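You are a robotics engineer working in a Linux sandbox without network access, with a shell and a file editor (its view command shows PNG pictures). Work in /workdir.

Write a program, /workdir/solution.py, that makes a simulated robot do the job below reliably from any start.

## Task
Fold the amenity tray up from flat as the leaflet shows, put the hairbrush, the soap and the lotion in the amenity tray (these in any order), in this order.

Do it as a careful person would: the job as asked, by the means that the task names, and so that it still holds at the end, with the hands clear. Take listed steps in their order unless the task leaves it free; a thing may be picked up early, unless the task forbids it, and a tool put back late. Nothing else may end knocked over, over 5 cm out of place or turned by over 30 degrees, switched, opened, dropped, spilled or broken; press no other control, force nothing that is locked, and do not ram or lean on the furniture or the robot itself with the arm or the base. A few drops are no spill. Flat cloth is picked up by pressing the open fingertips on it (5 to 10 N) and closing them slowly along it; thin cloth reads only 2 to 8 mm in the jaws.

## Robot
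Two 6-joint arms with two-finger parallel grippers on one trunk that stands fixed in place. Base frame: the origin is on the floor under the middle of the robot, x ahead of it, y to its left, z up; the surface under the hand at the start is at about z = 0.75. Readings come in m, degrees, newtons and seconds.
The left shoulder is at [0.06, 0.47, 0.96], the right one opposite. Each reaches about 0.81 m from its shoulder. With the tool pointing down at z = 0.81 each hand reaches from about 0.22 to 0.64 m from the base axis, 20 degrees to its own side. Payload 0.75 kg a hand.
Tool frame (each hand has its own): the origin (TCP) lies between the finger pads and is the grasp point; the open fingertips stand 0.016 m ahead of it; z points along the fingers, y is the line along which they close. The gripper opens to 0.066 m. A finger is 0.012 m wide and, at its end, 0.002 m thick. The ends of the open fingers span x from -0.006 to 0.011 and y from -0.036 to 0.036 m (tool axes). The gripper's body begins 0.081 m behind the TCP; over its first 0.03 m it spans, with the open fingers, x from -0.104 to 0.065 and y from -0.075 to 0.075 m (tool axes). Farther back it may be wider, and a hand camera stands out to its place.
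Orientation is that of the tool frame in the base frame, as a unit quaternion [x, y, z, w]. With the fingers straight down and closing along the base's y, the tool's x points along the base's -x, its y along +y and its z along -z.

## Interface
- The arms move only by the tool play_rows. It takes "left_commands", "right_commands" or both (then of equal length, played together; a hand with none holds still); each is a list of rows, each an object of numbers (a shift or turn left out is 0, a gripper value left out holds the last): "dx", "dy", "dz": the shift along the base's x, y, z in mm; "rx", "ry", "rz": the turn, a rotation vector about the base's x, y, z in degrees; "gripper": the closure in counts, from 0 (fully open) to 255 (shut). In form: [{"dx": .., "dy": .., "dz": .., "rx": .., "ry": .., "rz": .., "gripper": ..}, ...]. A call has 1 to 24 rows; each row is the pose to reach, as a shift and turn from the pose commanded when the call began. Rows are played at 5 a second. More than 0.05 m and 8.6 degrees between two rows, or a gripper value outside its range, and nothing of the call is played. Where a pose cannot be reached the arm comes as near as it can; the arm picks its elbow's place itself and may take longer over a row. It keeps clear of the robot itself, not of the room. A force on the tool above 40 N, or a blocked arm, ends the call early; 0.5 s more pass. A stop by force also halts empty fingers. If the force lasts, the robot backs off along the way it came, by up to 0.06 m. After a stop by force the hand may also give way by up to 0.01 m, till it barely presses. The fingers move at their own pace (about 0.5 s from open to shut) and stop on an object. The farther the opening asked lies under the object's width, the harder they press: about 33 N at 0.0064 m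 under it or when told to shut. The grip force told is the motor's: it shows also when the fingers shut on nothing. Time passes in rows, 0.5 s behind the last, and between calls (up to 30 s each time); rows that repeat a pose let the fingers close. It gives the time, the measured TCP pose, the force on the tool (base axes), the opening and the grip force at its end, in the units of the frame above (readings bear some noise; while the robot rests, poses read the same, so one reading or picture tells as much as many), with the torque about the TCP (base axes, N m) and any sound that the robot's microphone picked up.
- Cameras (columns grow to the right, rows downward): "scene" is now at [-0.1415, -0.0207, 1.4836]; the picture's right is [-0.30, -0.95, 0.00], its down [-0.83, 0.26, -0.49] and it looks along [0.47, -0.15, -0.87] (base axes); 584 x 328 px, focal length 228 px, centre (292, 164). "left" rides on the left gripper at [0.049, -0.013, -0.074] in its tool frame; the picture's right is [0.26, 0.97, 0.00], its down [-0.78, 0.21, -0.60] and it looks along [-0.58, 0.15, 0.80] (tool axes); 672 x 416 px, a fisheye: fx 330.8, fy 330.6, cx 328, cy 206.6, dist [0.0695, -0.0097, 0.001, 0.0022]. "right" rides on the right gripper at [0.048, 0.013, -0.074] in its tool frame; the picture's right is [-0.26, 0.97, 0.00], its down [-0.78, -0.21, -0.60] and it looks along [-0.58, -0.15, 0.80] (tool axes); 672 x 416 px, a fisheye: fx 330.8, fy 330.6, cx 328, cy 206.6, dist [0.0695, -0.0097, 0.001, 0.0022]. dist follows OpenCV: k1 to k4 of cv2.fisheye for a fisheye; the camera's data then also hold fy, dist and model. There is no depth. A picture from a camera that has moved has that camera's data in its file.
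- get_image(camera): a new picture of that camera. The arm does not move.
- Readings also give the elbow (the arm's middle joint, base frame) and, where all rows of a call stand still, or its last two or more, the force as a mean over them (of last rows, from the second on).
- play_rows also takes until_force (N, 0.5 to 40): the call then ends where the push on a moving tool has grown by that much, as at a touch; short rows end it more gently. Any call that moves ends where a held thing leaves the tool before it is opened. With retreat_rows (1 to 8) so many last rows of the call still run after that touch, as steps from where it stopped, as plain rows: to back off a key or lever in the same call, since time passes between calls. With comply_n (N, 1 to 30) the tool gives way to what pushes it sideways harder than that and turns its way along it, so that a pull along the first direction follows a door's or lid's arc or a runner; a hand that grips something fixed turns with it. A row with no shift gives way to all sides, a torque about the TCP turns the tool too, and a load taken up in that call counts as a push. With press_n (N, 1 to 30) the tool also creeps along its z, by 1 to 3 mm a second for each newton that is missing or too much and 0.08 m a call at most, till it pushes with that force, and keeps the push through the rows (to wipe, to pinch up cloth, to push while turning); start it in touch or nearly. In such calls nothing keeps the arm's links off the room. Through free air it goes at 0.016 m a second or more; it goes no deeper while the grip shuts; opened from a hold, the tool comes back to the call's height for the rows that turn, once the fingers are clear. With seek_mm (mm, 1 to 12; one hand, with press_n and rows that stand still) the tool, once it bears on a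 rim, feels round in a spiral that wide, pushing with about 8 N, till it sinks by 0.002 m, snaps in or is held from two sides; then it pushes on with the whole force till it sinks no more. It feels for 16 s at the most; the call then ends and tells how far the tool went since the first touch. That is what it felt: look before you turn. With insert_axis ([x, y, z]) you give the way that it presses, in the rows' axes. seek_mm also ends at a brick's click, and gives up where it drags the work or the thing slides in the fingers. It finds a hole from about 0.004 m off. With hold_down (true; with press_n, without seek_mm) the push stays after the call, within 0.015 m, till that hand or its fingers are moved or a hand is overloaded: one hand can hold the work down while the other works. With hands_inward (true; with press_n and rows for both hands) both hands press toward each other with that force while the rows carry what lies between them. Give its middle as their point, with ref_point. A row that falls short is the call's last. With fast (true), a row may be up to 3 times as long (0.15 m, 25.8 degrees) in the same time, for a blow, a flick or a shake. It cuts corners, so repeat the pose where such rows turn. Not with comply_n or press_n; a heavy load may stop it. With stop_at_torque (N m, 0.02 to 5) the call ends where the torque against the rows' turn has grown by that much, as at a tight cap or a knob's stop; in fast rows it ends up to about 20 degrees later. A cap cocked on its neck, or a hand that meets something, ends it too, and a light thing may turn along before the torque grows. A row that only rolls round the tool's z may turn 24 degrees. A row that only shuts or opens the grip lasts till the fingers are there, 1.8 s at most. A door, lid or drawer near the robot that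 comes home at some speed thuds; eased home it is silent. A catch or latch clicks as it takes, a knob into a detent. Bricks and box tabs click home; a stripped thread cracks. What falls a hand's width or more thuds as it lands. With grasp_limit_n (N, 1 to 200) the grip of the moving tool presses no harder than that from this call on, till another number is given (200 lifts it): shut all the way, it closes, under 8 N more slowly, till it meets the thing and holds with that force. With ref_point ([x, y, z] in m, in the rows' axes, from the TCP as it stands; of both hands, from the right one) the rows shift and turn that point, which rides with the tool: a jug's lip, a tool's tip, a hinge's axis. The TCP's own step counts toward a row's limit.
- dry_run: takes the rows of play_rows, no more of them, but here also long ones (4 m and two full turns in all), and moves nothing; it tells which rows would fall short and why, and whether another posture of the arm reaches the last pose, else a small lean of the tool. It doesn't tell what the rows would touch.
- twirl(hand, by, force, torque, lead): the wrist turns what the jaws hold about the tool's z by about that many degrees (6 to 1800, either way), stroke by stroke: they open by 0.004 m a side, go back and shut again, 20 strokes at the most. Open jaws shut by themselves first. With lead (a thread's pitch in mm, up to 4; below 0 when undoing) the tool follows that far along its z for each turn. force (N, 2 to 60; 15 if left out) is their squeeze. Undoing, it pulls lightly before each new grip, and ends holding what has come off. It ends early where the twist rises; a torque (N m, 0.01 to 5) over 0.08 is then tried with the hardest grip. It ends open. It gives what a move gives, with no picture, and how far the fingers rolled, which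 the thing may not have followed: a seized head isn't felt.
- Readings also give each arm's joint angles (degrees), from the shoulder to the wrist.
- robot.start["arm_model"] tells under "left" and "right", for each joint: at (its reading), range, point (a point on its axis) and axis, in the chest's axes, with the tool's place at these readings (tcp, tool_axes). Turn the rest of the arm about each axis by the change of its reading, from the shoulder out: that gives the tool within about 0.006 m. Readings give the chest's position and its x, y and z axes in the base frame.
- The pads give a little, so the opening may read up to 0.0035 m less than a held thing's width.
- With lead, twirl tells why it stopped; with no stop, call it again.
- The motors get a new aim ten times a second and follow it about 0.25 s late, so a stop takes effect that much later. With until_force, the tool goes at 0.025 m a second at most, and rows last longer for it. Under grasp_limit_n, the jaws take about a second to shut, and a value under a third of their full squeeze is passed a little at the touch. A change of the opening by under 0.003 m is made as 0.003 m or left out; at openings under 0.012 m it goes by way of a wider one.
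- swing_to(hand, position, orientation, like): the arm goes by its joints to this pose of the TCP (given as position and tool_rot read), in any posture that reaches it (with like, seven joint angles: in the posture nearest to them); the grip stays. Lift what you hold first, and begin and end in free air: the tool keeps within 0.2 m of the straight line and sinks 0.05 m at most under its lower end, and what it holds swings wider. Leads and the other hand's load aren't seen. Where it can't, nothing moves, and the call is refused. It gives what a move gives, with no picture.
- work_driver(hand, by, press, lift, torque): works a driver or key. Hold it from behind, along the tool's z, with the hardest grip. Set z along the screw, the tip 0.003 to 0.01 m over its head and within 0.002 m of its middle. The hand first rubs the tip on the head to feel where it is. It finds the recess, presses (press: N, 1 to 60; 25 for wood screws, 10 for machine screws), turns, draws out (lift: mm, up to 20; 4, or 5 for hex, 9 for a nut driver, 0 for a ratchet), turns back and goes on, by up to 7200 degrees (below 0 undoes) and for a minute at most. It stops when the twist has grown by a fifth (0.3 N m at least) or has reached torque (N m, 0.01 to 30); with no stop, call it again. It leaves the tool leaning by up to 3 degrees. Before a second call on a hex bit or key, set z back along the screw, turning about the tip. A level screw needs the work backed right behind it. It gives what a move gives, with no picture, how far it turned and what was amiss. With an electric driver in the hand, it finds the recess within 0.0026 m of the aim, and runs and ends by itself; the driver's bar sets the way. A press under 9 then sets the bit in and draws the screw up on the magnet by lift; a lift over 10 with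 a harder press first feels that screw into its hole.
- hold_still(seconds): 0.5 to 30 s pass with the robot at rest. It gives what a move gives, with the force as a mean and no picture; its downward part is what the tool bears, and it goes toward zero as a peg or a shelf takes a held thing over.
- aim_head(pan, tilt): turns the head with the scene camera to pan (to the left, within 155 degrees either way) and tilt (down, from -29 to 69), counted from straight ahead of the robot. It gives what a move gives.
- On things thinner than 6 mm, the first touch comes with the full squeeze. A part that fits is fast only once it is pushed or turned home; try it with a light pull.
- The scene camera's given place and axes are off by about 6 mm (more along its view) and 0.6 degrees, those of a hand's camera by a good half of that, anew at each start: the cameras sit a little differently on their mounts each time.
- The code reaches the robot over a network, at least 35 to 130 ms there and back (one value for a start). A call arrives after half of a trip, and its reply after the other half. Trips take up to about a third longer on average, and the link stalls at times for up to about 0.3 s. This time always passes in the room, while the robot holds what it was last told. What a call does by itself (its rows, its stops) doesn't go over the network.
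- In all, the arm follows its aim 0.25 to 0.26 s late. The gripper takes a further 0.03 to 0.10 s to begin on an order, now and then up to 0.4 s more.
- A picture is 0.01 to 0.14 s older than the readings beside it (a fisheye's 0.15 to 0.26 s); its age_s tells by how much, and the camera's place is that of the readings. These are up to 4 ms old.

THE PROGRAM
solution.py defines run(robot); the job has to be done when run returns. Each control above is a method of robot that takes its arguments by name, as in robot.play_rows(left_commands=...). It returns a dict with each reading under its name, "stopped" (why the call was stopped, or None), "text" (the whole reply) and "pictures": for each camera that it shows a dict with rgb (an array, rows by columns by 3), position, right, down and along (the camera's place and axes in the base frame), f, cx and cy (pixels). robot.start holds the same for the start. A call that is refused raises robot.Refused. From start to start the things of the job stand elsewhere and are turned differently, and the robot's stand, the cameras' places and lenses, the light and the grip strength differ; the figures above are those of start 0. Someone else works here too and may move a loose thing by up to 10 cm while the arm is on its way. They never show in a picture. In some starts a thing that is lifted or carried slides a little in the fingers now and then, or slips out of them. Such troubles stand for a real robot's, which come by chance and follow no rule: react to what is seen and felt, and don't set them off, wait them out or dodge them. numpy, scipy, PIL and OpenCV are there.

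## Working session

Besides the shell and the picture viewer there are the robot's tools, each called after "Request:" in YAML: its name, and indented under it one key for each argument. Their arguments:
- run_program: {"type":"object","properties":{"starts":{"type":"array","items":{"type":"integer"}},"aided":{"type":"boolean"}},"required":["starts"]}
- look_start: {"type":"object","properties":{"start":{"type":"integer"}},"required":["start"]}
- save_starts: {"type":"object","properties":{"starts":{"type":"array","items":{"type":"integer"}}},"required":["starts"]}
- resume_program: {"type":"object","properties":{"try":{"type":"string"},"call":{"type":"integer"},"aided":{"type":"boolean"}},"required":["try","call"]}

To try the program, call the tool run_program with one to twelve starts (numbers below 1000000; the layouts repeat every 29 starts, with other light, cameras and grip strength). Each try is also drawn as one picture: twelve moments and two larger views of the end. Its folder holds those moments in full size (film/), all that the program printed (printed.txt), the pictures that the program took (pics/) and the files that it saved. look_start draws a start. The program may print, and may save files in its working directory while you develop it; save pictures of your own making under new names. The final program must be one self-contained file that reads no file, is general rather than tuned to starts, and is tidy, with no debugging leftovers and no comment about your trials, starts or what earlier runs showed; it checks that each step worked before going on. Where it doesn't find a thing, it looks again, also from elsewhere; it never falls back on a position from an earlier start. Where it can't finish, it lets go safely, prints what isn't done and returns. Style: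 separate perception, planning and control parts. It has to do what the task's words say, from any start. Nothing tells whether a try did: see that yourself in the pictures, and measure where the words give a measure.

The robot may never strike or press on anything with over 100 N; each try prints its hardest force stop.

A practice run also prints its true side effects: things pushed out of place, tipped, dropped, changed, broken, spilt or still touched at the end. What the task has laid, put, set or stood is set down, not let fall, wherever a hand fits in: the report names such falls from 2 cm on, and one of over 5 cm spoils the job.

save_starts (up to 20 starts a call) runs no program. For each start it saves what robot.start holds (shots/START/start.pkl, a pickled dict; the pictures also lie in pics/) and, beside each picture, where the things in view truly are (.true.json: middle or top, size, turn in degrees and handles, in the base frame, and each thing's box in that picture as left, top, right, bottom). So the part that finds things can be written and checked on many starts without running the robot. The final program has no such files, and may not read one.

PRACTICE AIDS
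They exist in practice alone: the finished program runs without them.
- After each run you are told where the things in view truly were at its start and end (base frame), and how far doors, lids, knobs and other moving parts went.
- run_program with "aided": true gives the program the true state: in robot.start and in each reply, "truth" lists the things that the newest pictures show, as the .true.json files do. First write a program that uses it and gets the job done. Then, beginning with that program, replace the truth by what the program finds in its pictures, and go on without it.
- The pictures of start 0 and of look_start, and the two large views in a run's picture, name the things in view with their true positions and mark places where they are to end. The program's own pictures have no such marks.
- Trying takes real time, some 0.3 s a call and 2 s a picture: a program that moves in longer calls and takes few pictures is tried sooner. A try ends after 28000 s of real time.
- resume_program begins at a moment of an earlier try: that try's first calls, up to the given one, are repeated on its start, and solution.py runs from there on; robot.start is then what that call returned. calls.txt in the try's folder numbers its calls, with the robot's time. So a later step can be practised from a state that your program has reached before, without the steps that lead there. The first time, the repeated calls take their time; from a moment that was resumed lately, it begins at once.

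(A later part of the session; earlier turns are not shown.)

```bash
cd /workdir; cat dev/aid.py dev/build.py dev/x34.py
```

```text
# ---------------- dev helpers ----------------
import pickle, base64, zlib, traceback, time
np.set_printoptions(precision=1, suppress=True, linewidth=200)
GAUGE=[Pose()];LOG=[];VIEWS=[];TRUTH={}
def say(*a): LOG.append(' '.join(f'{x:.1f}' if isinstance(x,float) else str(x) for x in a))
TN={('wall',1):'back wall',('wall',-1):'front wall'}
for _e,_n in((1,'right'),(-1,'left')):
    TN.update({('ear',_e,1):_n+' back ear',('ear',_e,-1):_n+' front ear',('outer',_e):_n+' outer wall',('top',_e):_n+' wall top',('inner',_e):_n+' inner wall'})
def true_tray(T,like=None):
    if 'amenity tray' not in T: return None
    t=T['amenity tray'];tray=Tray(Pose.level(t['centre'][0]*1000,t['centre'][1]*1000,750,t['yaw']))
    tray=tray.with_folds({k:T['amenity tray '+n]['now'] if 'amenity tray '+n in T else np.nan for k,n in TN.items()})
    A=[0j];B=[complex(*t['centre'][:2])*1000];P=Tray(Pose(),{k:np.nan_to_num(v) for k,v in tray.folds.items()}).panel_poses()
    for k,n in TN.items():
        par=PANELS[k].parent;ok=True
        while par!='floor': ok&=np.isfinite(tray.folds[par]);par=PANELS[par].parent
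        if 'amenity tray '+n in T and ok:
            A.append(complex(*P[k](PANELS[k].hinge+(Y*83.7*k[2] if k[0]=='ear' else 0))[:2]));B.append(complex(*T['amenity tray '+n]['pivot'][:2])*1000)
    A=np.array(A);B=np.array(B);a=np.angle(((B-B.mean())*np.conj(A-A.mean())).sum()+3000*np.exp(1j*np.radians(t['yaw'])));c=B.mean()-A.mean()*np.exp(1j*a)
    tray.pose=Pose.level(c.real,c.imag,750,np.degrees(a))
    if like is not None and abs(wrap(like.yaw-tray.pose.yaw))>90:
        tray=Tray(tray.pose@Pose.level(0,0,0,180),{k:tray.folds[(k[0],*[-v for v in k[1:]])] for k in CREASES})
    if like is not None: tray.pose=GAUGE[0]@tray.pose
    tray.tilt=t.get('tilt');tray.z=t['centre'][2]*1000
    return tray
def show(t):
    if t is None: return 'none'
    f=lambda *k:'%.0f'%t.folds[k]
    return f"[{t.pose.p[0]:.1f} {t.pose.p[1]:.1f} {t.pose.yaw:.1f}{' tilt %s'%t.tilt if getattr(t,'tilt',0) else ''}] W {f('wall',1)},{f('wall',-1)} "+' '.join(f"{'+' if e>0 else '-'}(e {f('ear',e,1)},{f('ear',e,-1)} o {f('outer',e)},{f('top',e)},{f('inner',e)})" for e in SIDES)
class Spy:
    def __init__(s,robot,n=0): s.r=robot;s.start=robot.start;s.Refused=robot.Refused;s.n=n;s.note(robot.start)
    def note(s,r):
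        if r.get('truth') is not None: TRUTH.clear();TRUTH.update({t['name']:t for t in r['truth']})
    def __getattr__(s,k):
        if k.startswith('__'): raise AttributeError(k)
        def f(**kw):
            s.n+=1;r=getattr(s.r,k)(**kw);s.note(r)
            extra=[l for l in r['text'].split('\n') if not l.startswith(('clock','left_','right_','chest','head','left joints','right joints','taken','every row'))]
            if extra: say(f'  #{s.n}',' | '.join(extra)[:260])
            return r
        return f
def snap(rig,cam,tag=''):
    if cam=='scene': p=rig.robot.get_image(camera='scene')['pictures']['scene'];v=View(p,reported_camera(p))
    else: v=rig.look(getattr(rig,cam))
    cv2.imwrite(f'v{rig.robot.n:04d}_{tag}.png',v.rgb[...,::-1]);return v
def status(rig,tray,tag,arm=None):
    t=true_tray(TRUTH,tray.pose);s=''
    if arm:
        inv=(t or tray).pose.inverse();s=f' tip {inv(arm.pose((3.2,0,0)))} err {inv.R@(arm.pose.p-arm.aim.pose.p)} F {inv.R@arm.force} w {arm.opening:.1f}'
    say(f'#{rig.robot.n}',tag,show(t)+s);return t
def plain(o):
    if isinstance(o,dict): return {k:plain(v) for k,v in o.items()}
    if isinstance(o,(list,tuple)): return type(o)(plain(v) for v in o)
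    if type(o).__name__ in globals() and hasattr(o,'__dict__'): return {'__c':type(o).__name__,**{k:plain(v) for k,v in vars(o).items() if k not in('robot','smooth','teal')}}
    return o
def fancy(o):
    if isinstance(o,dict):
        d={k:fancy(v) for k,v in o.items()}
        if '__c' in d:
            x=object.__new__(globals()[d.pop('__c')]);x.__dict__.update(d)
            if isinstance(x,Rig): x.arms=[x.left,x.right]
            return x
        return d
    if isinstance(o,(list,tuple)): return type(o)(fancy(v) for v in o)
    return o
def checkpoint(rig,**kw):
    rig.reply={k:v for k,v in rig.reply.items() if k!='pictures'}
    pickle.dump(plain(dict(rig=rig,n=rig.robot.n,G=GAUGE[0],**kw)),open(f'cp{rig.robot.n}.pkl','wb'));say('checkpoint',rig.robot.n)
def restore(robot):
    d=fancy(pickle.loads(zlib.decompress(base64.b64decode(STATE))));robot.n=d['n'];d['rig'].robot=robot;GAUGE[0]=d.get('G',GAUGE[0]);return d
def run(robot):
    try: experiment(Spy(robot))
    except Exception: say(traceback.format_exc()[-900:])
    open('log.txt','w').write('\n'.join(LOG)+'\n')
    if VIEWS: pickle.dump(VIEWS,open('views.pkl','wb'))
def gauge(tray):
    GAUGE[0]=Pose();GAUGE[0]=tray.pose@true_tray(TRUTH,tray.pose).pose.inverse()
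def aided_calibration(rig,tray):
    S=[];FF={}
    for arm,s in((rig.left,1),(rig.right,-1)):
        rig.swing(arm,Pose(axes_from(-Z,-X),(290,330*s,990)))
    for arm,s in((rig.left,1),(rig.right,-1)):
        out=unit((tray.pose.p-arm.chain.shoulder.p)*(1,1,0));V=[]
        for roll,lean,side,d in((0,5,0,260),(-60,20,15,240),(-110,30,0,270),(0,15,25,230),(60,20,-15,240),(110,30,0,270)):
            for extra in range(0,30,3):
                R=axes_from(-Z+out*np.tan(np.radians(lean+extra))+np.cross(Z,out)*np.tan(np.radians(side)),turn(Z*roll)@-out)
                p=Pose(R,tray.pose.p-R@unit(vec(-0.35,0.13*s,0.9))*d-R@arm.mount.p)
                if arm.chain.spare_reach(p)>20:break
            rig.travel(arm,p);v=rig.look(arm);V.append(v);o=locate_camera(v,tray)
            if o: S.append(Sighting(arm.name,arm.joints,0,tray.pose,*o))
            else: say('no fit',arm.name,roll)
        FF[arm.name]=locate_mount(V,arm.mount,arm.opening)
        rig.travel(arm,Pose(axes_from(-Z,-X),(290,250*s,950)))
    t=time.time();ch,mo,lies=calibrate({a.name:a.nominal for a in rig.arms},{a.name:a.nominal_mount for a in rig.arms},FF,S)
    say('calib',time.time()-t,'tray err',tray.pose.step_to(lies[0]))
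    for a in rig.arms:
        a.chain,a.mount=ch[a.name],mo[a.name];a.aim=replace(a.aim,pose=a.pose);say(a.name,a.chain.zero-a.nominal.zero,a.nominal_mount.step_to(a.mount),a.nominal_mount.step_to(FF[a.name][0]))
    return Tray(lies[0])
def tool(T,point,z,x,at=(3.2,0,0)):
    R=axes_from(np.array(z,float),np.array(x,float));return T@Pose(R,point-R@np.array(at,float))
def leanz(*pairs): return unit(-Z-sum(np.array(d,float)*np.tan(np.radians(a)) for d,a in pairs))
import sys,glob,base64,zlib
src=''.join(open(f).read() for f in sorted(glob.glob('/workdir/dev/p[0-9]*.py')))
if len(sys.argv)>1:
    src+=open('/workdir/dev/aid.py').read()+''.join(open(f'/workdir/dev/{e}.py').read() for e in sys.argv[1].split(','))
    if len(sys.argv)>2: src+='\nSTATE=%r\n'%base64.b64encode(zlib.compress(open(sys.argv[2],'rb').read()))
src=src.rstrip()+'\n'
compile(src,'solution.py','exec');open('/workdir/solution.py','w').write(src)
def keep(rig,cam,tag):
    r=rig.robot.get_image(camera=cam);p=r['pictures'][cam];a=getattr(rig,cam,None)
    VIEWS.append(dict(tag=tag,cam=cam,pic=p,truth=r.get('truth'),camera=plain(a.pose@a.mount) if a else None,tool=plain(a.pose) if a else None,opening=a.opening if a else None))
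def experiment(robot):
    rig=Rig(robot);T0=dict(TRUTH)
    for arm,s in((rig.left,1),(rig.right,-1)):
        rig.swing(arm,Pose(axes_from(-Z,-X),(270,480*s,1010)))
    robot.aim_head(pan=0,tilt=55);keep(rig,'scene','survey');T=dict(TRUTH)
    tray=true_tray(T);tray=aided_calibration(rig,tray);checkpoint(rig,tray=tray)
    R=rig.right;c=np.array(T['toiletries board']['centre'])*1000;out=unit((c-R.chain.shoulder.p)*(1,1,0))
    for n,d,roll in (('toiletries board',230,0),('soap',150,50),('hairbrush',160,-40),('lotion',170,0)):
        c=np.array(T[n]['centre'])*1000
        for lean in range(0,40,5):
            Rm=axes_from(-Z+out*np.tan(np.radians(lean)),turn(Z*roll)@-out);p=Pose(Rm,c-Rm@unit(vec(-0.45,-0.13,0.9))*(d+50)-Rm@R.mount.p)
            if R.chain.spare_reach(p)>20:break
        rig.travel(R,p,66);keep(rig,'right',n)
```

```bash
cd /workdir; cat dev/prim.py; echo ------; cat dev/x31.py; echo -----; cat dev/x33.py; echo ----; cat dev/x29.py; echo ---; cat dev/x30.py
```

```text
def TT(tray): return true_tray(TRUTH,tray.pose)
class Jaw:
    """section across a crease; finger A is anchored, B works"""
    def __init__(s,arm,T,h,out,xd,lean=0):
        s.arm,s.T,s.h,s.out,s.xd,s.lean=arm,T,h,out,xd,lean;s.N=0
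    def pose(s,dA,phi,w,hh=0):
        d=s.out*cosd(phi)+Z*sind(phi);z=s.out*sind(phi)-Z*cosd(phi)
        R=axes_from(z*cosd(s.lean)-s.xd*sind(s.lean),s.xd)
        return s.T@Pose(R,s.h-s.out*dA+Z*(3+hh)+d*w/2-R[:,0]*(3.2 if s.lean==0 else 8.1 if s.lean<0 else -1.7))
    def tips(s):
        a=s.arm;t=[s.T.inverse()(a.pose((3.2,k*a.opening/2,0)))-s.h for k in SIDES]
        return sorted([vec(p@s.out,p[2]) for p in t],key=lambda p:p[0])
def press_to(rig,J,wp,target=23):
    J.N=float(np.clip(J.N+np.clip(target-J.arm.force[2],-8,8),0,40))
def lever(rig,J,tray,key,r,th0,phi1,dA,fresh=True):
    L=J.arm;phi0=-3
    W=lambda dA,phi,w,cmd:Waypoint(J.pose(dA,phi,w),cmd,-J.N*Z)
    def rep(tag):
        t=TT(tray);A,B=J.tips();say(f'  {tag} ang',*[t.folds[k] for k in key],'A',A,'B',B,f'w {L.opening:.1f} G',rig.reply['left_grasp_force'],f'N {J.N:.0f} F',J.T.R.T@L.force,J.T.step_to(t.pose)[[0,1,5]])
    if fresh:
        rig.travel(L,J.pose(dA,phi0,66,75),66);rig.move(L,J.pose(dA,phi0,66,8));rig.move(L,J.pose(dA,phi0,66),stride=3);snap(rig,'left')
    J.N=27;rig.move(L,W(dA,phi0,66,66),stride=10)
    reach=r*cosd(th0)-0.1*r*sind(th0);w=reach+dA
    rig.move(L,W(dA,phi0,w,w-4));J.N=36 if th0<5 else 28;rig.move(L,W(dA-2,phi0,w-2,w-9));rep('shut')
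    dA=L.opening-reach;e=r*sind(th0-phi0)-dA*sind(phi0)
    def width(phi):
        rel=np.degrees(np.arcsin(np.clip((e+dA*sind(phi))/r,-1,1)));return r*cosd(rel)+dA*cosd(phi)-0.1*e
    last=phi0;cmd=L.opening-6.5
    for phi in [0,4]+list(np.linspace(4,phi1,int(phi1/11)+1)[1:]):
        J.N=(42 if phi<20 else 33) if th0<5 else 28;rig.move(L,*[W(dA,p,width(p),cmd if th0<5 else width(phi)-6) for p in np.linspace(last,phi,max(2,int((phi-last)/2.5)+1))[1:]]);last=phi;rep(f'phi {phi:.0f}')
    w=width(phi1);rig.move(L,W(dA,phi1,w+2,w+3),stride=30);J.N=5;rig.move(L,W(dA,phi1,w+6,w+6),W(dA,phi1,66,66))
    J.N=0;dA=15;rig.move(L,Waypoint(L.aim.pose.shifted(Z*3)),Waypoint(J.pose(dA,phi0,66,3)),W(dA,phi0,66,66));rep('back');return dA
def stand(rig,J,tray,key,dA,over):
    L=J.arm;W=lambda dA,phi,w,cmd,hh=0:Waypoint(J.pose(dA,phi,w,hh),cmd,-J.N*Z)
    def rep(tag):
        t=TT(tray);A,B=J.tips();say(f'  {tag} ang',t.folds[key],'A',A,'B',B,f'w {L.opening:.1f} G',rig.reply['left_grasp_force'],f'N {J.N:.0f} F',J.T.R.T@L.force,'M',J.T.R.T@np.array(rig.reply['left_moment'])*100,J.T.step_to(t.pose)[[0,1,5]],t.tilt)
    dA=10;J.N=22;rig.move(L,W(dA,0,66,66),stride=6)
    for ws in((56,48,42),(38,34,30),(26,22,18),(14,10)):
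        rig.move(L,*[W(dA,0,w,w-3) for w in ws]);rep(f'close {ws[-1]}')
    J.N=0;rig.move(L,W(5,0,10,10,2),W(5,0,10,10,8));rig.move(L,*[W(1.5,0,3,0,8)]*3);rep('pinch')
    P=J.pose(1.5,0,3,8);ax=J.T.R@np.cross(J.out,Z);c=J.T(J.h+Z*1.5)
    for a in over:
        rig.move(L,Waypoint(Pose.about(c,ax*a)@P,0,-3*Z),stride=4);rep(f'over {a}')
    rig.grip(L,30);rep('open');rig.move(L,Waypoint(P.shifted(Z*70)));snap(rig,'left');status(rig,tray,'off')
def contact_w(dA,phi,th,r=48.2):
    d=vec(cosd(phi),sind(phi));n=vec(-sind(phi),cosd(phi))
    q=np.linspace(0,r,200)[:,None]*vec(cosd(th),sind(th))+1.5*vec(sind(th),-cosd(th))+vec(dA,-1.5)
    h=q@n;ok=h>=min(0,h.max());return (q@d-0.1*h)[ok].max()
def stroke(rig,J,tray,key,dA,path,N=22,r=48.2,sq=lambda th:3+th/50,fresh=True,chunk=5):
    """path: list of (theta,phi)"""
    L=J.arm;W=lambda phi,w,cmd,hh=0:Waypoint(J.pose(dA,phi,w,hh),cmd,-J.N*Z)
    def rep(tag):
        t=TT(tray);A,B=J.tips();say(f'  {tag} ang',*[t.folds[k] for k in key],'A',A,'B',B,f'w {L.opening:.1f} G',rig.reply['left_grasp_force'],f'F',J.T.R.T@L.force,J.T.step_to(t.pose)[[0,1,5]],t.tilt)
    phi0=path[0][1];J.N=0
    if fresh: rig.travel(L,J.pose(dA,phi0,66,75),66);snap(rig,'left')
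    rig.move(L,W(phi0,66,66,8));rig.move(L,W(phi0,66,66),stride=3);J.N=N;rig.move(L,W(phi0,66,66),stride=8);rep('down')
    pts=[]
    for (a,p),(b,q) in zip(path,path[1:]):
        n=int(max(abs(b-a)/5,abs(q-p)/3))+1;pts+=[(a+(b-a)*k/n,p+(q-p)*k/n) for k in range(1,n+1)]
    w=contact_w(dA,phi0,path[0][0],r);rig.move(L,W(phi0,w,w-sq(0)));rep('shut')
    for i in range(0,len(pts),chunk):
        rig.move(L,*[W(p,w,max(0,w-sq(a))) for a,p in pts[i:i+chunk] for w in [contact_w(dA,p,a,r)]]);a,p=pts[i:i+chunk][-1];rep(f'th {a:.0f} phi {p:.0f} w {contact_w(dA,p,a,r):.1f}')
    w0=L.opening;rig.move(L,*[W(p,w,w+2) for w in np.linspace(w0,64,9)[1:]]);rep('open')
    J.N=0;rig.move(L,W(p,66,66,3),W(phi0,66,66,3));rep('back')
def first(rig,J,tray,key,path,r=48.2,fresh=True,chunk=6):
    L=J.arm;dA=15;W=lambda phi,w,cmd,hh=0:Waypoint(J.pose(dA,phi,w,hh),cmd,-J.N*Z)
    def rep(tag):
        t=TT(tray);A,B=J.tips();say(f'  {tag} ang',*[t.folds[k] for k in key],'A',A,'B',B,f'w {L.opening:.1f} G',rig.reply['left_grasp_force'],f'N {J.N:.0f} F',J.T.R.T@L.force,J.T.step_to(t.pose)[[0,1,5]],t.tilt)
    phi0=-3;J.N=0
    if fresh: rig.travel(L,J.pose(dA,phi0,66,75),66);snap(rig,'left')
    rig.move(L,W(phi0,66,66,8));rig.move(L,W(phi0,66,66),stride=3);J.N=27;rig.move(L,W(phi0,66,66),stride=10)
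    w=r+dA;rig.move(L,W(phi0,w,w-4));J.N=36;dA-=2;rig.move(L,W(phi0,w-2,w-9));rep('shut')
    dA=L.opening-r+0.7;cmd=L.opening-6.5;rows=[]
    pts=[]
    for (a,p),(b,q) in zip(path,path[1:]):
        n=int(max(abs(b-a)/5,abs(q-p)/2.5))+1;pts+=[(a+(b-a)*k/n,p+(q-p)*k/n) for k in range(1,n+1)]
    for i in range(0,len(pts),chunk):
        rows=[]
        for a,p in pts[i:i+chunk]:
            J.N=np.interp(p,[-3,0,14,26],[38,41,41,22]);w=contact_w(dA,p,a,r)-0.7;rows.append(W(p,w,max(0,min(cmd,w-3.5))))
        rig.move(L,*rows);rep(f'th {a:.0f} phi {p:.0f} w {w:.1f}')
    J.N=16;w0=L.opening;rig.move(L,*[W(p,w,w+2) for w in np.linspace(w0,64,7)[1:]]);rep('open')
    J.N=0;rig.move(L,W(p,66,66,3),W(0,66,66,3));rep('back')
def fold(rig,J,tray,key,th0,r=48.2,top=134,phimax=46,fresh=False,chunk=6):
    L=J.arm;dA=min(40,63.5-r*cosd(th0)-1.5*sind(th0));W=lambda phi,w,cmd,hh=0:Waypoint(J.pose(dA,phi,w,hh),cmd,-J.N*Z)
    def rep(tag):
        t=TT(tray);A,B=J.tips();say(f'  {tag} ang',*[t.folds[k] for k in key],'A',A,'B',B,f'w {L.opening:.1f} G',rig.reply['left_grasp_force'],f'N {J.N:.0f} F',J.T.R.T@L.force,J.T.step_to(t.pose)[[0,1,5]],t.tilt)
    flat=th0<6;phi0=-3 if th0<25 else 0;J.N=0
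    if fresh: rig.travel(L,J.pose(dA,phi0,66,75),66);snap(rig,'left')
    rig.move(L,W(phi0,66,66,8));rig.move(L,W(phi0,66,66),stride=3);J.N=27 if th0<30 else 20;rig.move(L,W(phi0,66,66),stride=10)
    w=contact_w(dA,phi0,th0,r)
    if flat:
        rig.move(L,W(phi0,w,w-4));J.N=36;dA-=2;rig.move(L,W(phi0,w-2,w-9));dA=L.opening-r+0.7;cmd=L.opening-6.5
    else: rig.move(L,W(phi0,w,w-3.5));cmd=99
    rep('shut');e=r*sind(th0-phi0)-dA*sind(phi0);pts=[];p=phi0;a=th0
    while a-p<38 and p<phimax:
        p+=2.5;a=p+np.degrees(np.arcsin((e+dA*sind(p))/r));pts.append((a,p))
    if a-p>=36:
        pe=float(np.interp(dA,[18,36],[42,33]));a1=min(top,pe+84+max(0,dA-18)*1.0);n=int((a1-a)/4)+1
        pts+=[(b,min(pe,max(p,b-42)) if pe>p else p) for b in np.linspace(a,a1,n+1)[1:]]
    for i in range(0,len(pts),chunk):
        rows=[]
        for a,p in pts[i:i+chunk]:
            J.N=np.interp(p,[-3,0,14,30],[38,41,41,24]) if flat else np.interp(a-th0,[0,30],[27 if th0<30 else 20,21]);w=contact_w(dA,p,a,r)-0.5;rows.append(W(p,w,max(0,min(cmd,w-3.5-max(0,a-110)/10))))
        rig.move(L,*rows);rep(f'th {a:.0f} phi {p:.0f} w {w:.1f}')
    w0=L.opening;J.N=14;rig.move(L,W(p,w0+1,w0+1),stride=30);J.N=0;rig.move(L,W(p,w0+4,w0+4,1),*[W(p,w,w,2) for w in np.linspace(w0+4,66,int((66-w0)/8)+2)[1:]]);rep('open')
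    rig.move(L,W(0,66,66,3));rep('back')
def hold(rig,T,x,lean=35,N=20):
    R=rig.right;P=lambda h:tool(T,vec(x,0,3+h),leanz((-X,lean)),-X,at=(8.1,0,0))
    rig.travel(R,P(110),0);rig.move(R,P(10));rig.move(R,P(0),stride=4);rig.move(R,Waypoint(P(0),0,-N*Z),stride=8)
def ear(rig,tray,side,wall,top=135,rho=32):
    L=rig.left;T=TT(tray).pose
    h=vec(95,side*(59+26*cosd(wall)),22)
    P=lambda a,up=0:tool(T,h+rho*(X*cosd(a)-side*Y*sind(a))+Z*up,-Z,-X)
    rig.travel(L,P(-45,70),0);rig.move(L,P(-45))
    for a0,a1 in((-45,45),(45,top-21)):
        rig.move(L,*[P(a) for a in np.linspace(a0,a1,9)[1:]]);status(rig,tray,f'ear {a1}',L)
    rig.move(L,P(top-45),P(top-80),P(top-80,60));status(rig,tray,'done',L)
def rollpose(T,x,z,psi,w,y=0,xd=Y):
    return tool(T,vec(x+w/2*cosd(psi),y,z-w/2*sind(psi)),leanz((X,psi)),xd)
def ear(rig,tray,side,wall=82,top=140,s=28,r=22,flip=1):
    L=rig.left;T=TT(tray).pose
    def P(a,up=0,wl=wall):
        u=vec(0,side*cosd(wl),sind(wl));n=vec(0,-side*sind(wl),cosd(wl));e=X*cosd(a)+n*sind(a)
        return tool(T,vec(95,side*59,1.5)+u*(r+up)+e*s,-u,e*flip)
    rig.travel(L,P(0,70),66);rig.move(L,P(0));rig.move(L,Waypoint(P(0),0),Waypoint(P(0),0),Waypoint(P(0),0));status(rig,tray,"pinch",L)
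    for a0,a1 in((0,top),(top,95)):
        rig.move(L,*[P(a) for a in np.linspace(a0,a1,int(abs(a1-a0)/5.5)+2)[1:]]);status(rig,tray,f'ear {a1}',L)
        if a1==top: rig.take(rig.robot.hold_still(seconds=12))
    rig.grip(L,25);rig.move(L,P(95,60));status(rig,tray,'done',L)
def hold(rig,T,x,lean=35,N=20):
    R=rig.right;P=lambda h:tool(T,vec(x,0,3+h),leanz((-X,lean)),-X,at=(8.1,0,0))
    rig.travel(R,P(110),40);rig.move(R,P(10));rig.move(R,P(0),stride=4);rig.move(R,Waypoint(P(0),40,-N*Z),stride=8)
def hold(rig,T,x,lean=35,N=20):
    R=rig.right;P=lambda h:tool(T,vec(x,0,3+h),leanz((-X,lean)),-Y)
    rig.travel(R,P(110),0);rig.move(R,P(10));rig.move(R,P(0),stride=4);rig.move(R,Waypoint(P(0),0,-N*Z),stride=8)
def overbend(rig,J,tray,key,th0,top=150,hold=20,r=48.2,fresh=True):
    L=J.arm;dA=min(40,63.5-r*cosd(th0)-1.5*sind(th0));W=lambda phi,w,cmd,hh=0:Waypoint(J.pose(dA,phi,w,hh),cmd,-J.N*Z)
    def rep(tag):
        t=TT(tray);A,B=J.tips();say(f'  {tag} ang',t.folds[key],t.folds['ear',1,key[1]],'A',A,'B',B,f'w {L.opening:.1f} G',rig.reply['left_grasp_force'],f'N {J.N:.0f} F',J.T.R.T@L.force,J.T.step_to(t.pose)[[0,1,5]],t.tilt)
    J.N=0
    if fresh: rig.travel(L,J.pose(dA,0,66,75),66);snap(rig,'left')
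    rig.move(L,W(0,66,66,8));rig.move(L,W(0,66,66),stride=3);J.N=20;rig.move(L,W(0,66,66),stride=10)
    for a0,a1 in((th0,125),(125,138),(138,144),(144,top)):
        rows=[]
        for a in np.linspace(a0,a1,int((a1-a0)/3)+2)[1:]:
            p=np.interp(a,[th0,125,145],[0,36,42]);J.N=np.interp(a,[115,145],[20,33]);w=contact_w(dA,p,a,r)-0.5;rows.append(W(p,w,max(0,w-np.interp(a,[110,145],[3.5,9]))))
        rig.move(L,*rows);rep(f'th {a:.0f} phi {p:.0f} w {w:.1f}')
    rig.take(rig.robot.hold_still(seconds=hold));rep('held')
    w0=L.opening;J.N=14;rig.move(L,W(p,w0,w0),stride=30);J.N=8;rig.move(L,*[W(q,w,w+1) for a in np.linspace(135,85,8) for q in [np.interp(a,[85,135],[18,40])] for w in [contact_w(dA,q,a,r)+2]])
    J.N=0;rig.move(L,W(15,66,66,3),W(0,66,66,3),W(0,66,66,75));rep('back')
def carry(rig,tray,side,goal,dyaw,lift=4,x=0,wall=90):
    L=rig.left;T=TT(tray).pose
    for sx in SIDES:
        G=lambda h:tool(Pose(),vec(x,side*59,26+h),-Z,sx*X)
        TS=[Pose.level(*(T.p+(goal-T.p)*min(1,2*s)),T.yaw+dyaw*s) for s in np.linspace(0,1,int(abs(dyaw)/5)+3)]
        js=[L.chain.solve(t@G(0))[5] for t in TS]
        if np.abs(js).max()<170 and np.abs(np.diff(js)).max()<30: break
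    say('carry',sx,js[0],js[-1])
    rig.travel(L,T@G(70),40);rig.move(L,T@G(0));rig.grip(L,0);status(rig,tray,'pinch',L)
    n=len(TS)//4+1
    for i in range(0,len(TS),n):
        rig.move(L,*[t@G(lift) for t in TS[i:i+n]]);tray=Tray(TS[i:i+n][-1]);status(rig,tray,'turn',L)
    rig.move(L,TS[-1]@G(0));rig.grip(L,30);rig.move(L,TS[-1]@G(80));snap(rig,'left');status(rig,tray,'up',L)
    return tray
def end_all(rig,tray):
    L,R=rig.left,rig.right;T=TT(tray).pose
    rig.travel(L,tool(T,vec(130,0,130),-Z,-X),40)
    hold(rig,T,-45);status(rig,tray,'held',R)
    for side in SIDES: ear(rig,tray,side,flip=-side,wall=89,top=146)
    checkpoint(rig,tray=tray)
def flap_point(o,t,i,s):
    d=lambda a:vec(cosd(a),0,sind(a));a=o+t+i;n=vec(sind(a),0,-cosd(a))
    return vec(98.3,0,1.5)+48*d(o)+6.9*d(o+t)+s*d(a)+1.5*n,n
ROLL=[(10,0,50,17,45,0,1.5),(25,0,42,14,45,0,1.5),(45,0,38,13,45,0,1.5),(65,0,37,12,42,4,1.5),(80,0,36,12,38,12,1.5),(90,0,38,12,34,20,2),(90,15,52,12,30,26,5),(90,30,52,12,28,26,5),(90,45,52,13,26,27,5),(90,60,52,14,25,27,5),(90,75,52,16,23,26,4),(90,90,58,21,18,24,4),(90,90,70,27,11,21,3),(90,90,80,33,5,16,3),(90,90,90,38,0,10,3)]
def roll_way(T,o,t,i,s,psi,w,f):
    P,n=flap_point(o,t,i,s);lead=np.interp(o+t+i,[160,200],[2,0]);P=P+lead*vec(cosd(psi),0,-sind(psi))
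    return Waypoint(rollpose(T,P[0],P[2],psi,w),w,T.R@(-n*f*(1,1,1) if o+t+i<200 else vec(0,0,-f)))
def iron(rig,tray,secs=8):
    L=rig.left;T=TT(tray).pose
    rig.travel(L,rollpose(T,215,80,45,0),0)
    rig.move(L,rollpose(T,215,6,45,0),rollpose(T,185,6,45,0))
    for x,z,fx,fz in [(165,24,0,0),(154,37,-1,0),(140,59,-1,0),(122,70,-2,0),(102,68,-2,-1),(86,58,-3,-4),(77,49,-3,-10),(73,44,-5,-18),(70,38,-6,-24)]:
        rig.move(L,Waypoint(rollpose(T,x,z,45,0),0,T.R@vec(fx,0,fz)),stride=7)
        if x<110: status(rig,tray,str((x,z)),L)
    rig.take(rig.robot.hold_still(seconds=secs))
    rig.move(L,rollpose(T,72,45,45,0),rollpose(T,90,75,45,0),rollpose(T,115,100,45,0),stride=12);status(rig,tray,'off',L)

def flap(rig,tray,sq,N,phimax,lim,phi0=-2,phi1=-1,r=53.5):
    L=rig.left;T=TT(tray).pose;J=Jaw(L,T,X*146.3,X,Y);dA=10
    W=lambda phi,w,cmd,hh=0:Waypoint(J.pose(dA,phi,w,hh),cmd,-J.N*Z)
    def rep(tag):
        t=TT(tray);A,B=J.tips();s=(T.inverse()@t.pose).p[0];say(f'  {tag} ang',t.folds['outer',1],t.folds['top',1],t.folds['inner',1],'A',A-(s,0),'B',B-(s,0),f'w {L.opening:.1f} G',rig.reply['left_grasp_force'],f'N {J.N:.0f} F',J.T.R.T@L.force,'slid',s)
    say('try',sq,N,phimax,lim)
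    rig.travel(L,J.pose(dA,phi0,66,30),66);rig.move(L,W(phi0,66,66,8));rig.move(L,W(phi0,66,66),stride=3);J.N=20;rig.move(L,W(phi0,66,66),stride=10)
    w=r+dA-1;rig.move(L,W(phi0,w,w));J.N=N;rig.move(L,W(phi1,w,w),stride=8);rig.move(L,W(phi1,w-1,w-sq),grasp_limit_n=lim);rep('shut')
    dA=L.opening-r+0.7;cmd=w-sq;e=-dA*sind(phi1);pts=[];p=phi1
    while p<phimax:
        p+=2.5;a=p+np.degrees(np.arcsin((e+dA*sind(p))/r));pts.append((a,p))
    for i in range(0,len(pts),3):
        rows=[]
        for a,p in pts[i:i+3]:
            J.N=np.interp(p,[14,30],[N,24]);w=contact_w(dA,p,a,r)-0.5;rows.append(W(p,w,cmd))
        rig.move(L,*rows);rep(f'th {a:.0f} phi {p:.0f} w {w:.1f}')
    J.N=14;rig.move(L,W(p,L.opening+1,L.opening+1),stride=30,grasp_limit_n=200);J.N=0;rig.move(L,W(p,66,66,2),W(0,66,66,3),W(0,66,66,30));rep('off')

def Apose(T,x,z,psi,w):
    return rollpose(T,x-w*cosd(psi),z+w*sind(psi),psi,w)
def pass1(rig,tray):
    L=rig.left;T=TT(tray).pose
    W=lambda x,z,psi,fx=0,fz=0,w=50:Waypoint(Apose(T,x,z,psi,w),w,T.R@vec(fx,0,fz))
    rig.travel(L,W(215,60,55).pose,50);rig.move(L,W(215,10,55));rig.move(L,W(212,2.5,55),stride=4);status(rig,tray,'down',L)
    rig.move(L,W(190,2.5,55),stride=6);status(rig,tray,'under',L)
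    for a,r,psi in((12,88,55),(28,78,52),(45,71,48),(65,68,42),(88,68,36)):
        rig.move(L,W(98.3+r*cosd(a),1.5+r*sind(a),psi,-1.5*sind(a),1.5*cosd(a)),stride=7);status(rig,tray,f'a {a}',L)
    for a,r,f in((15,19,6),(35,19.5,7),(55,19.5,7),(75,19,7),(95,19,7)):
        rig.move(L,W(98.3-r*sind(a),49.5+r*cosd(a),32,-f*cosd(a),-f*sind(a)),stride=5);status(rig,tray,f't {a}',L)
    rig.take(rig.robot.hold_still(seconds=6))
    rig.move(L,W(86,64,32),W(105,72,35),W(135,66,40),W(160,55,40),stride=10);status(rig,tray,'off',L)
    rig.move(L,W(200,70,40),W(200,110,40));snap(rig,'left');status(rig,tray,'up',L)
def pass2(rig,tray):
    L=rig.left;T=TT(tray).pose
    W=lambda x,z,psi,w,sq=0,fx=0,fz=0:Waypoint(rollpose(T,x,z,psi,w),max(0,w-sq),T.R@vec(fx,0,fz))
    rig.travel(L,W(130,110,30,46).pose,46);rig.move(L,W(122,78,30,46))
    for r in((84,72,30,48,0,-2,0),(57,57,28,49,0,-2,-2),(55,38,20,48,0,0,-3),(60,23,10,41,1,0,-3),(68,14,3,32,1.5,0,-1),(73,11.5,0,27,2,0,0),(75,11.5,0,25,5,0,1),(78,12,0,22,8,0,2),(83,12,0,17,9,0,2),(88,12,0,12,9,0,2)):
        rig.move(L,W(*r),stride=6);status(rig,tray,str(r)+str(rig.reply['left_grasp_force']),L)
    rig.grip(L,0);status(rig,tray,'shut',L);say(rig.reply['left_grasp_force']);checkpoint(rig,tray=tray)
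    rig.grip(L,30);status(rig,tray,'open',L);rig.move(L,L.aim.pose.shifted(Z*80));snap(rig,'left');status(rig,tray,'up',L)
------
def ridge(rig,tray):
    L=rig.left;T=TT(tray).pose
    P=lambda z:tool(T,vec(93,0,z),-Z,-X)
    rig.travel(L,P(90),56);rig.move(L,P(58));rig.move(L,P(53),stride=3)
    for N in (5,10,15,20,25,30):
        rig.move(L,Waypoint(P(52),56,-N*Z),stride=5);status(rig,tray,f'push {N}',L)
    rig.move(L,P(56),stride=10);rig.move(L,P(110));snap(rig,'left');status(rig,tray,'up',L)
def experiment(robot):
    d=restore(robot);rig,tray=d['rig'],d['tray'];L,R=rig.left,rig.right
    snap(rig,'left');ridge(rig,tray);checkpoint(rig,tray=tray);snap(rig,'scene');snap(rig,'right')
-----
def rep(rig,tray,tag):
    t=TT(tray);o,a,i=[t.folds[k,1] for k in('outer','top','inner')];d=lambda a:vec(cosd(a),sind(a))
    tab=vec(98.3,1.5)+48*d(o)+6.9*d(o+a)+48.8*d(o+a+i);L=rig.left
    say(f'#{rig.robot.n}',tag,o,a,i,'tab %.2f %.2f'%tuple(tab),f'w {L.opening:.1f} G',rig.reply['left_grasp_force'],'F',t.pose.R.T@L.force,'tip',t.pose.inverse()(L.pose((3.2,0,0))))
def experiment(robot):
    d=restore(robot);rig,tray=d['rig'],d['tray'];L,R=rig.left,rig.right
    snap(rig,'left');T=TT(tray).pose
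    P=lambda z,psi=0,x=94.5:tool(T,vec(x,0,z),leanz((X,psi)),Y)
    rig.travel(L,P(90),30);rig.move(L,P(20));rig.move(L,P(12),stride=4);rig.grip(L,14);rep(rig,tray,'in')
    for lim in (2,4,6,8,11,14,20):
        rig.move(L,*[Waypoint(P(12),0)]*4,grasp_limit_n=lim);rep(rig,tray,f'lim {lim}')
    for lim in (12,8,6,4,2):
        rig.move(L,*[Waypoint(P(12),0)]*4,grasp_limit_n=lim);rep(rig,tray,f'lim {lim}')
    rig.move(L,*[Waypoint(P(12),0)]*4,grasp_limit_n=8)
    for psi in(-4,-8,-12):
        rig.move(L,Waypoint(P(12,psi),0,-6*Z),stride=4);rep(rig,tray,f'psi {psi}')
    rig.move(L,Waypoint(P(12),0),stride=4);rig.move(L,*[Waypoint(P(12),30)]*3,grasp_limit_n=200);rep(rig,tray,'open');rig.move(L,P(90))
    Q=lambda z,x=93:tool(T,vec(x,0,z),-Z,-X)
    rig.travel(L,Q(90),56);rig.move(L,Q(58));rig.move(L,Q(53),stride=3)
    for N in (15,30,36):
        rig.move(L,Waypoint(Q(52),56,-N*Z),stride=5);rep(rig,tray,f'push {N}')
    rig.move(L,Q(56),stride=10);rig.move(L,Q(110))
----
def pass1(rig,tray):
    L=rig.left;T=TT(tray).pose
    W=lambda x,z,psi,fx=0,fz=0,w=50:Waypoint(Apose(T,x,z,psi,w),w,T.R@vec(fx,0,fz))
    rig.travel(L,W(215,60,55).pose,50);rig.move(L,W(215,10,55));rig.move(L,W(212,2.5,55),stride=4);status(rig,tray,'down',L)
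    rig.move(L,W(190,2.5,55),stride=6);status(rig,tray,'under',L)
    for a,r,psi in((12,88,55),(28,78,52),(45,71,48),(65,68,42),(88,68,36)):
        rig.move(L,W(98.3+r*cosd(a),1.5+r*sind(a),psi,-1.5*sind(a),1.5*cosd(a)),stride=7);status(rig,tray,f'a {a}',L)
    for a,r,f in((15,19,6),(35,19.5,7),(55,19.5,7),(75,19,7),(95,19,7)):
        rig.move(L,W(98.3-r*sind(a),49.5+r*cosd(a),32,-f*cosd(a),-f*sind(a)),stride=5);status(rig,tray,f't {a}',L)
    rig.take(rig.robot.hold_still(seconds=6))
    rig.move(L,W(86,64,32),W(105,72,35),W(135,66,40),W(160,55,40),stride=10);status(rig,tray,'off',L)
    rig.move(L,W(200,70,40),W(200,110,40));snap(rig,'left');status(rig,tray,'up',L)
def experiment(robot):
    d=restore(robot);rig,tray=d['rig'],d['tray'];L,R=rig.left,rig.right
    tray=Tray(tray.pose@Pose.level(0,0,0,180));snap(rig,'left')
    flap(rig,tray,8,28,31,6);snap(rig,'left');status(rig,tray,'off');checkpoint(rig,tray=tray)
    end_all(rig,tray)
    pass1(rig,tray);checkpoint(rig,tray=tray)
---
def pass2(rig,tray):
    L=rig.left;T=TT(tray).pose
    W=lambda x,z,psi,w,sq=0,fx=0,fz=0:Waypoint(rollpose(T,x,z,psi,w),max(0,w-sq),T.R@vec(fx,0,fz))
    rig.travel(L,W(130,110,30,46).pose,46);rig.move(L,W(122,78,30,46))
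    for r in((84,72,30,48,0,-2,0),(57,57,28,49,0,-2,-2),(55,38,20,48,0,0,-3),(60,23,10,41,1,0,-3),(68,14,3,32,1.5,0,-1),(73,11.5,0,27,2,0,0),(75,11.5,0,25,5,0,1),(78,12,0,22,8,0,2),(83,12,0,17,9,0,2),(88,12,0,12,9,0,2)):
        rig.move(L,W(*r),stride=6);status(rig,tray,str(r)+str(rig.reply['left_grasp_force']),L)
    rig.grip(L,0);status(rig,tray,'shut',L);say(rig.reply['left_grasp_force']);checkpoint(rig,tray=tray)
    rig.grip(L,30);status(rig,tray,'open',L);rig.move(L,L.aim.pose.shifted(Z*80));snap(rig,'left');status(rig,tray,'up',L)
def experiment(robot):
    d=restore(robot);rig,tray=d['rig'],d['tray'];L,R=rig.left,rig.right
    snap(rig,'left');pass2(rig,tray);checkpoint(rig,tray=tray)
```

```bash
cd /workdir; for s in 7 13 21 27; do echo == $s; cat runs/055_start$s/log.txt | cut -c1-300; ls runs/055_start$s | tr '\n' ' '; done; cat tmp/env.py; cat tmp/top.py; cat dev/dry.py; cat last.sh pics.sh
```

```text
== 7
no fit left 0
no fit left -60
no fit left -110
no fit left 0
no fit left 60
no fit left 110
no fit right 0
no fit right -60
no fit right -110
no fit right 0
no fit right 60
no fit right 110
Traceback (most recent call last):
  File "solution.py", line 778, in run
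    try: experiment(Spy(robot))
         ~~~~~~~~~~^^^^^^^^^^^^
  File "solution.py", line 1044, in experiment
    tray=true_tray(T);tray=aided_calibration(rig,tray);checkpoint(rig,tray=tray)
                           ~~~~~~~~~~~~~~~~~^^^^^^^^^^
  File "solution.py", line 801, in aided_calibration
    say('calib',time.time()-t,'tray err',tray.pose.step_to(lies[0]))
                                                           ~~~~^^^
KeyError: 0

calls.txt film film.png log.txt pics printed.txt solution.py views.pkl == 13
no fit left 0
no fit left -60
no fit left -110
no fit left 0
no fit left 60
no fit left 110
no fit right 0
no fit right -60
no fit right -110
no fit right 60
no fit right 110
calib 0.1 tray err [23.3 20.8  0.   0.   0.  -4.5]
Traceback (most recent call last):
  File "solution.py", line 778, in run
    try: experiment(Spy(robot))
         ~~~~~~~~~~^^^^^^^^^^^^
  File "solution.py", line 1044, in experiment
    tray=true_tray(T);tray=aided_calibration(rig,tray);checkpoint(rig,tray=tray)
                           ~~~~~~~~~~~~~~~~~^^^^^^^^^^
  File "solution.py", line 803, in aided_calibration
    a.chain,a.mount=ch[a.name],mo[a.name];a.aim=replace(a.aim,pose=a.pose);say(a.name,a.chain.zero-a.nominal.zero,a.nominal_mount.step_to(a.mount),a.nominal_mount.step_to(FF[a.name][0]))
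                    ~~^^^^^^^^
KeyError: 'left'

calls.txt film film.png log.txt pics printed.txt solution.py views.pkl == 21
no fit left 0
no fit left -60
no fit left -110
no fit left 0
no fit left 60
no fit left 110
nt call last):
  File "solution.py", line 778, in run
    try: experiment(Spy(robot))
         ~~~~~~~~~~^^^^^^^^^^^^
  File "solution.py", line 1044, in experiment
    tray=true_tray(T);tray=aided_calibration(rig,tray);checkpoint(rig,tray=tray)
                           ~~~~~~~~~~~~~~~~~^^^^^^^^^^
  File "solution.py", line 795, in aided_calibration
    rig.travel(arm,p);v=rig.look(arm);V.append(v);o=locate_camera(v,tray)
    ~~~~~~~~~~^^^^^^^
  File "solution.py", line 666, in travel
    self.move(arm, *path, stride=30.0)
    ~~~~~~~~~^^^^^^^^^^^^^^^^^^^^^^^^^
  File "solution.py", line 669, in move
    self.move_together({arm: waypoints}, stride, **options)
    ~~~~~~~~~~~~~~~~~~^^^^^^^^^^^^^^^^^^^^^^^^^^^^^^^^^^^^^
  File "solution.py", line 676, in move_together
    raise Setback(f"the {arm.name} arm cannot follow the path")
<run_path>.Setback: the right arm cannot follow the path

calls.txt film film.png log.txt pics printed.txt solution.py views.pkl == 27
no fit left 0
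no fit left -60
no fit left -110
no fit left 0
no fit left 60
no fit left 110
no fit right 0
no fit right -60
no fit right -110
no fit right 0
no fit right 60
no fit right 110
Traceback (most recent call last):
  File "solution.py", line 778, in run
    try: experiment(Spy(robot))
         ~~~~~~~~~~^^^^^^^^^^^^
  File "solution.py", line 1044, in experiment
    tray=true_tray(T);tray=aided_calibration(rig,tray);checkpoint(rig,tray=tray)
                           ~~~~~~~~~~~~~~~~~^^^^^^^^^^
  File "solution.py", line 801, in aided_calibration
    say('calib',time.time()-t,'tray err',tray.pose.step_to(lies[0]))
                                                           ~~~~^^^
KeyError: 0

calls.txt film film.png log.txt pics printed.txt solution.py views.pkl import sys,glob,pickle
exec(''.join(open(f).read() for f in sorted(glob.glob('/workdir/dev/p[0-9]*.py')))+open('/workdir/dev/aid.py').read())
def load_cp(f): return fancy(pickle.load(open(f,'rb')))
exec(open('/workdir/tmp/env.py').read())
def start(s): return pickle.load(open(f'/workdir/shots/{s}/start.pkl','rb'))
def topview(v,z=750,res=3,xr=(100,1000),yr=(-800,800)):
    xs=np.arange(xr[1],xr[0],-res);ys=np.arange(yr[1],yr[0],-res)
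    P=np.stack(np.broadcast_arrays(xs[:,None],ys[None],float(z)),-1);px=v.project(P).astype(np.float32)
    im=cv2.remap(v.rgb,px[...,0],px[...,1],cv2.INTER_LINEAR)
    for x in range(200,1000,200): im[(xr[1]-x)//res,::4]=255
    for y in range(-600,800,200): im[::4,(yr[1]-y)//res]=255
    return im
if __name__=='__main__':
    ims=[]
    for s in map(int,sys.argv[1:]):
        p=start(s)['pictures']['scene'];v=View(p,reported_camera(p));im=topview(v).copy();cv2.putText(im,str(s),(5,20),0,0.7,(255,255,0),2);ims.append(im)
    cv2.imwrite('/workdir/tmp/m.png',np.vstack([np.hstack(ims[i:i+3]) for i in range(0,len(ims),3)])[...,::-1])
"""offline kinematic dry run of solution.py from its checkpoint (static truth)"""
import numpy as np,pickle,os
os.chdir('/workdir/tmp');G={'__name__':'sol'};exec(compile(open('/workdir/solution.py').read(),'solution.py','exec'),G)
class Fake:
    Refused=RuntimeError
    def __init__(s):
        s.start=pickle.load(open('/workdir/shots/22/start.pkl','rb'))
    def __getattr__(s,k):
        def f(**kw):
            for key in('left_commands','right_commands'):
                last=np.zeros(6)
                for r in kw.get(key,[]):
                    v=np.array([r.get(q,0) for q in G['ROW_KEYS']]);d=np.linalg.norm(v[:3]-last[:3]);a=np.linalg.norm(G['turn_of'](G['turn'](v[3:])@G['turn'](last[3:]).T));last=v
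                    assert d<50 and a<8.6,('row too long',d,a)
            return {**s.start,'stopped':None,'text':'','truth':None}
        return f
def take(self,reply):
    self.reply=reply
    for a in self.arms:a.joints=a.chain.solve(a.aim.pose);a.opening=max(a.aim.opening,55)
G['Rig'].take=take
old=G['restore'];S={}
def restore(r):
    d=old(r);S['tray']=d['tray'];return d
def true_tray(T,like=None):
    t=G['Tray'](S['tray'].pose,{k:(float(os.environ.get('W',67)) if k[0]=='wall' else 20.0) for k in G['CREASES']});t.tilt=0;return t
G['restore']=restore;G['true_tray']=true_tray
G['run'](Fake());t=open('log.txt').read();print(t[t.find('Traceback'):] if 'Traceback' in t or 'Error' in t or 'Setback' in t else 'dry ok') if 'Traceback' in t else print(t[-700:] if 'File "' in t else 'dry ok')
#!/bin/bash
d=$(ls -d /workdir/runs/* | tail -1); echo $d; cat $d/log.txt
#!/bin/bash
# pics.sh [cols scale glob dir]
d=${4:-$(ls -d /workdir/runs/* | tail -1)}; python3 /workdir/tmp/mont.py /workdir/tmp/m.png ${1:-3} ${2:-0.7} $(eval ls $d/${3:-v*.png})
```

```bash
cd /workdir; python3 - <<'E'
import pickle,cv2,numpy as np
ims=[]
for s in (7,13,21,27):
    try: V=pickle.load(open(f'runs/055_start{s}/views.pkl','rb'))
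    except Exception as e: print(s,e); continue
    ims.append(np.asarray(V[0]['pic']['rgb'])[...,::-1])
m=np.vstack([np.hstack(ims[:2]),np.hstack(ims[2:4])]);cv2.imwrite('tmp/m.png',cv2.resize(m,None,fx=1.4,fy=1.4,interpolation=cv2.INTER_CUBIC))
E
```

```text
(no output)
```

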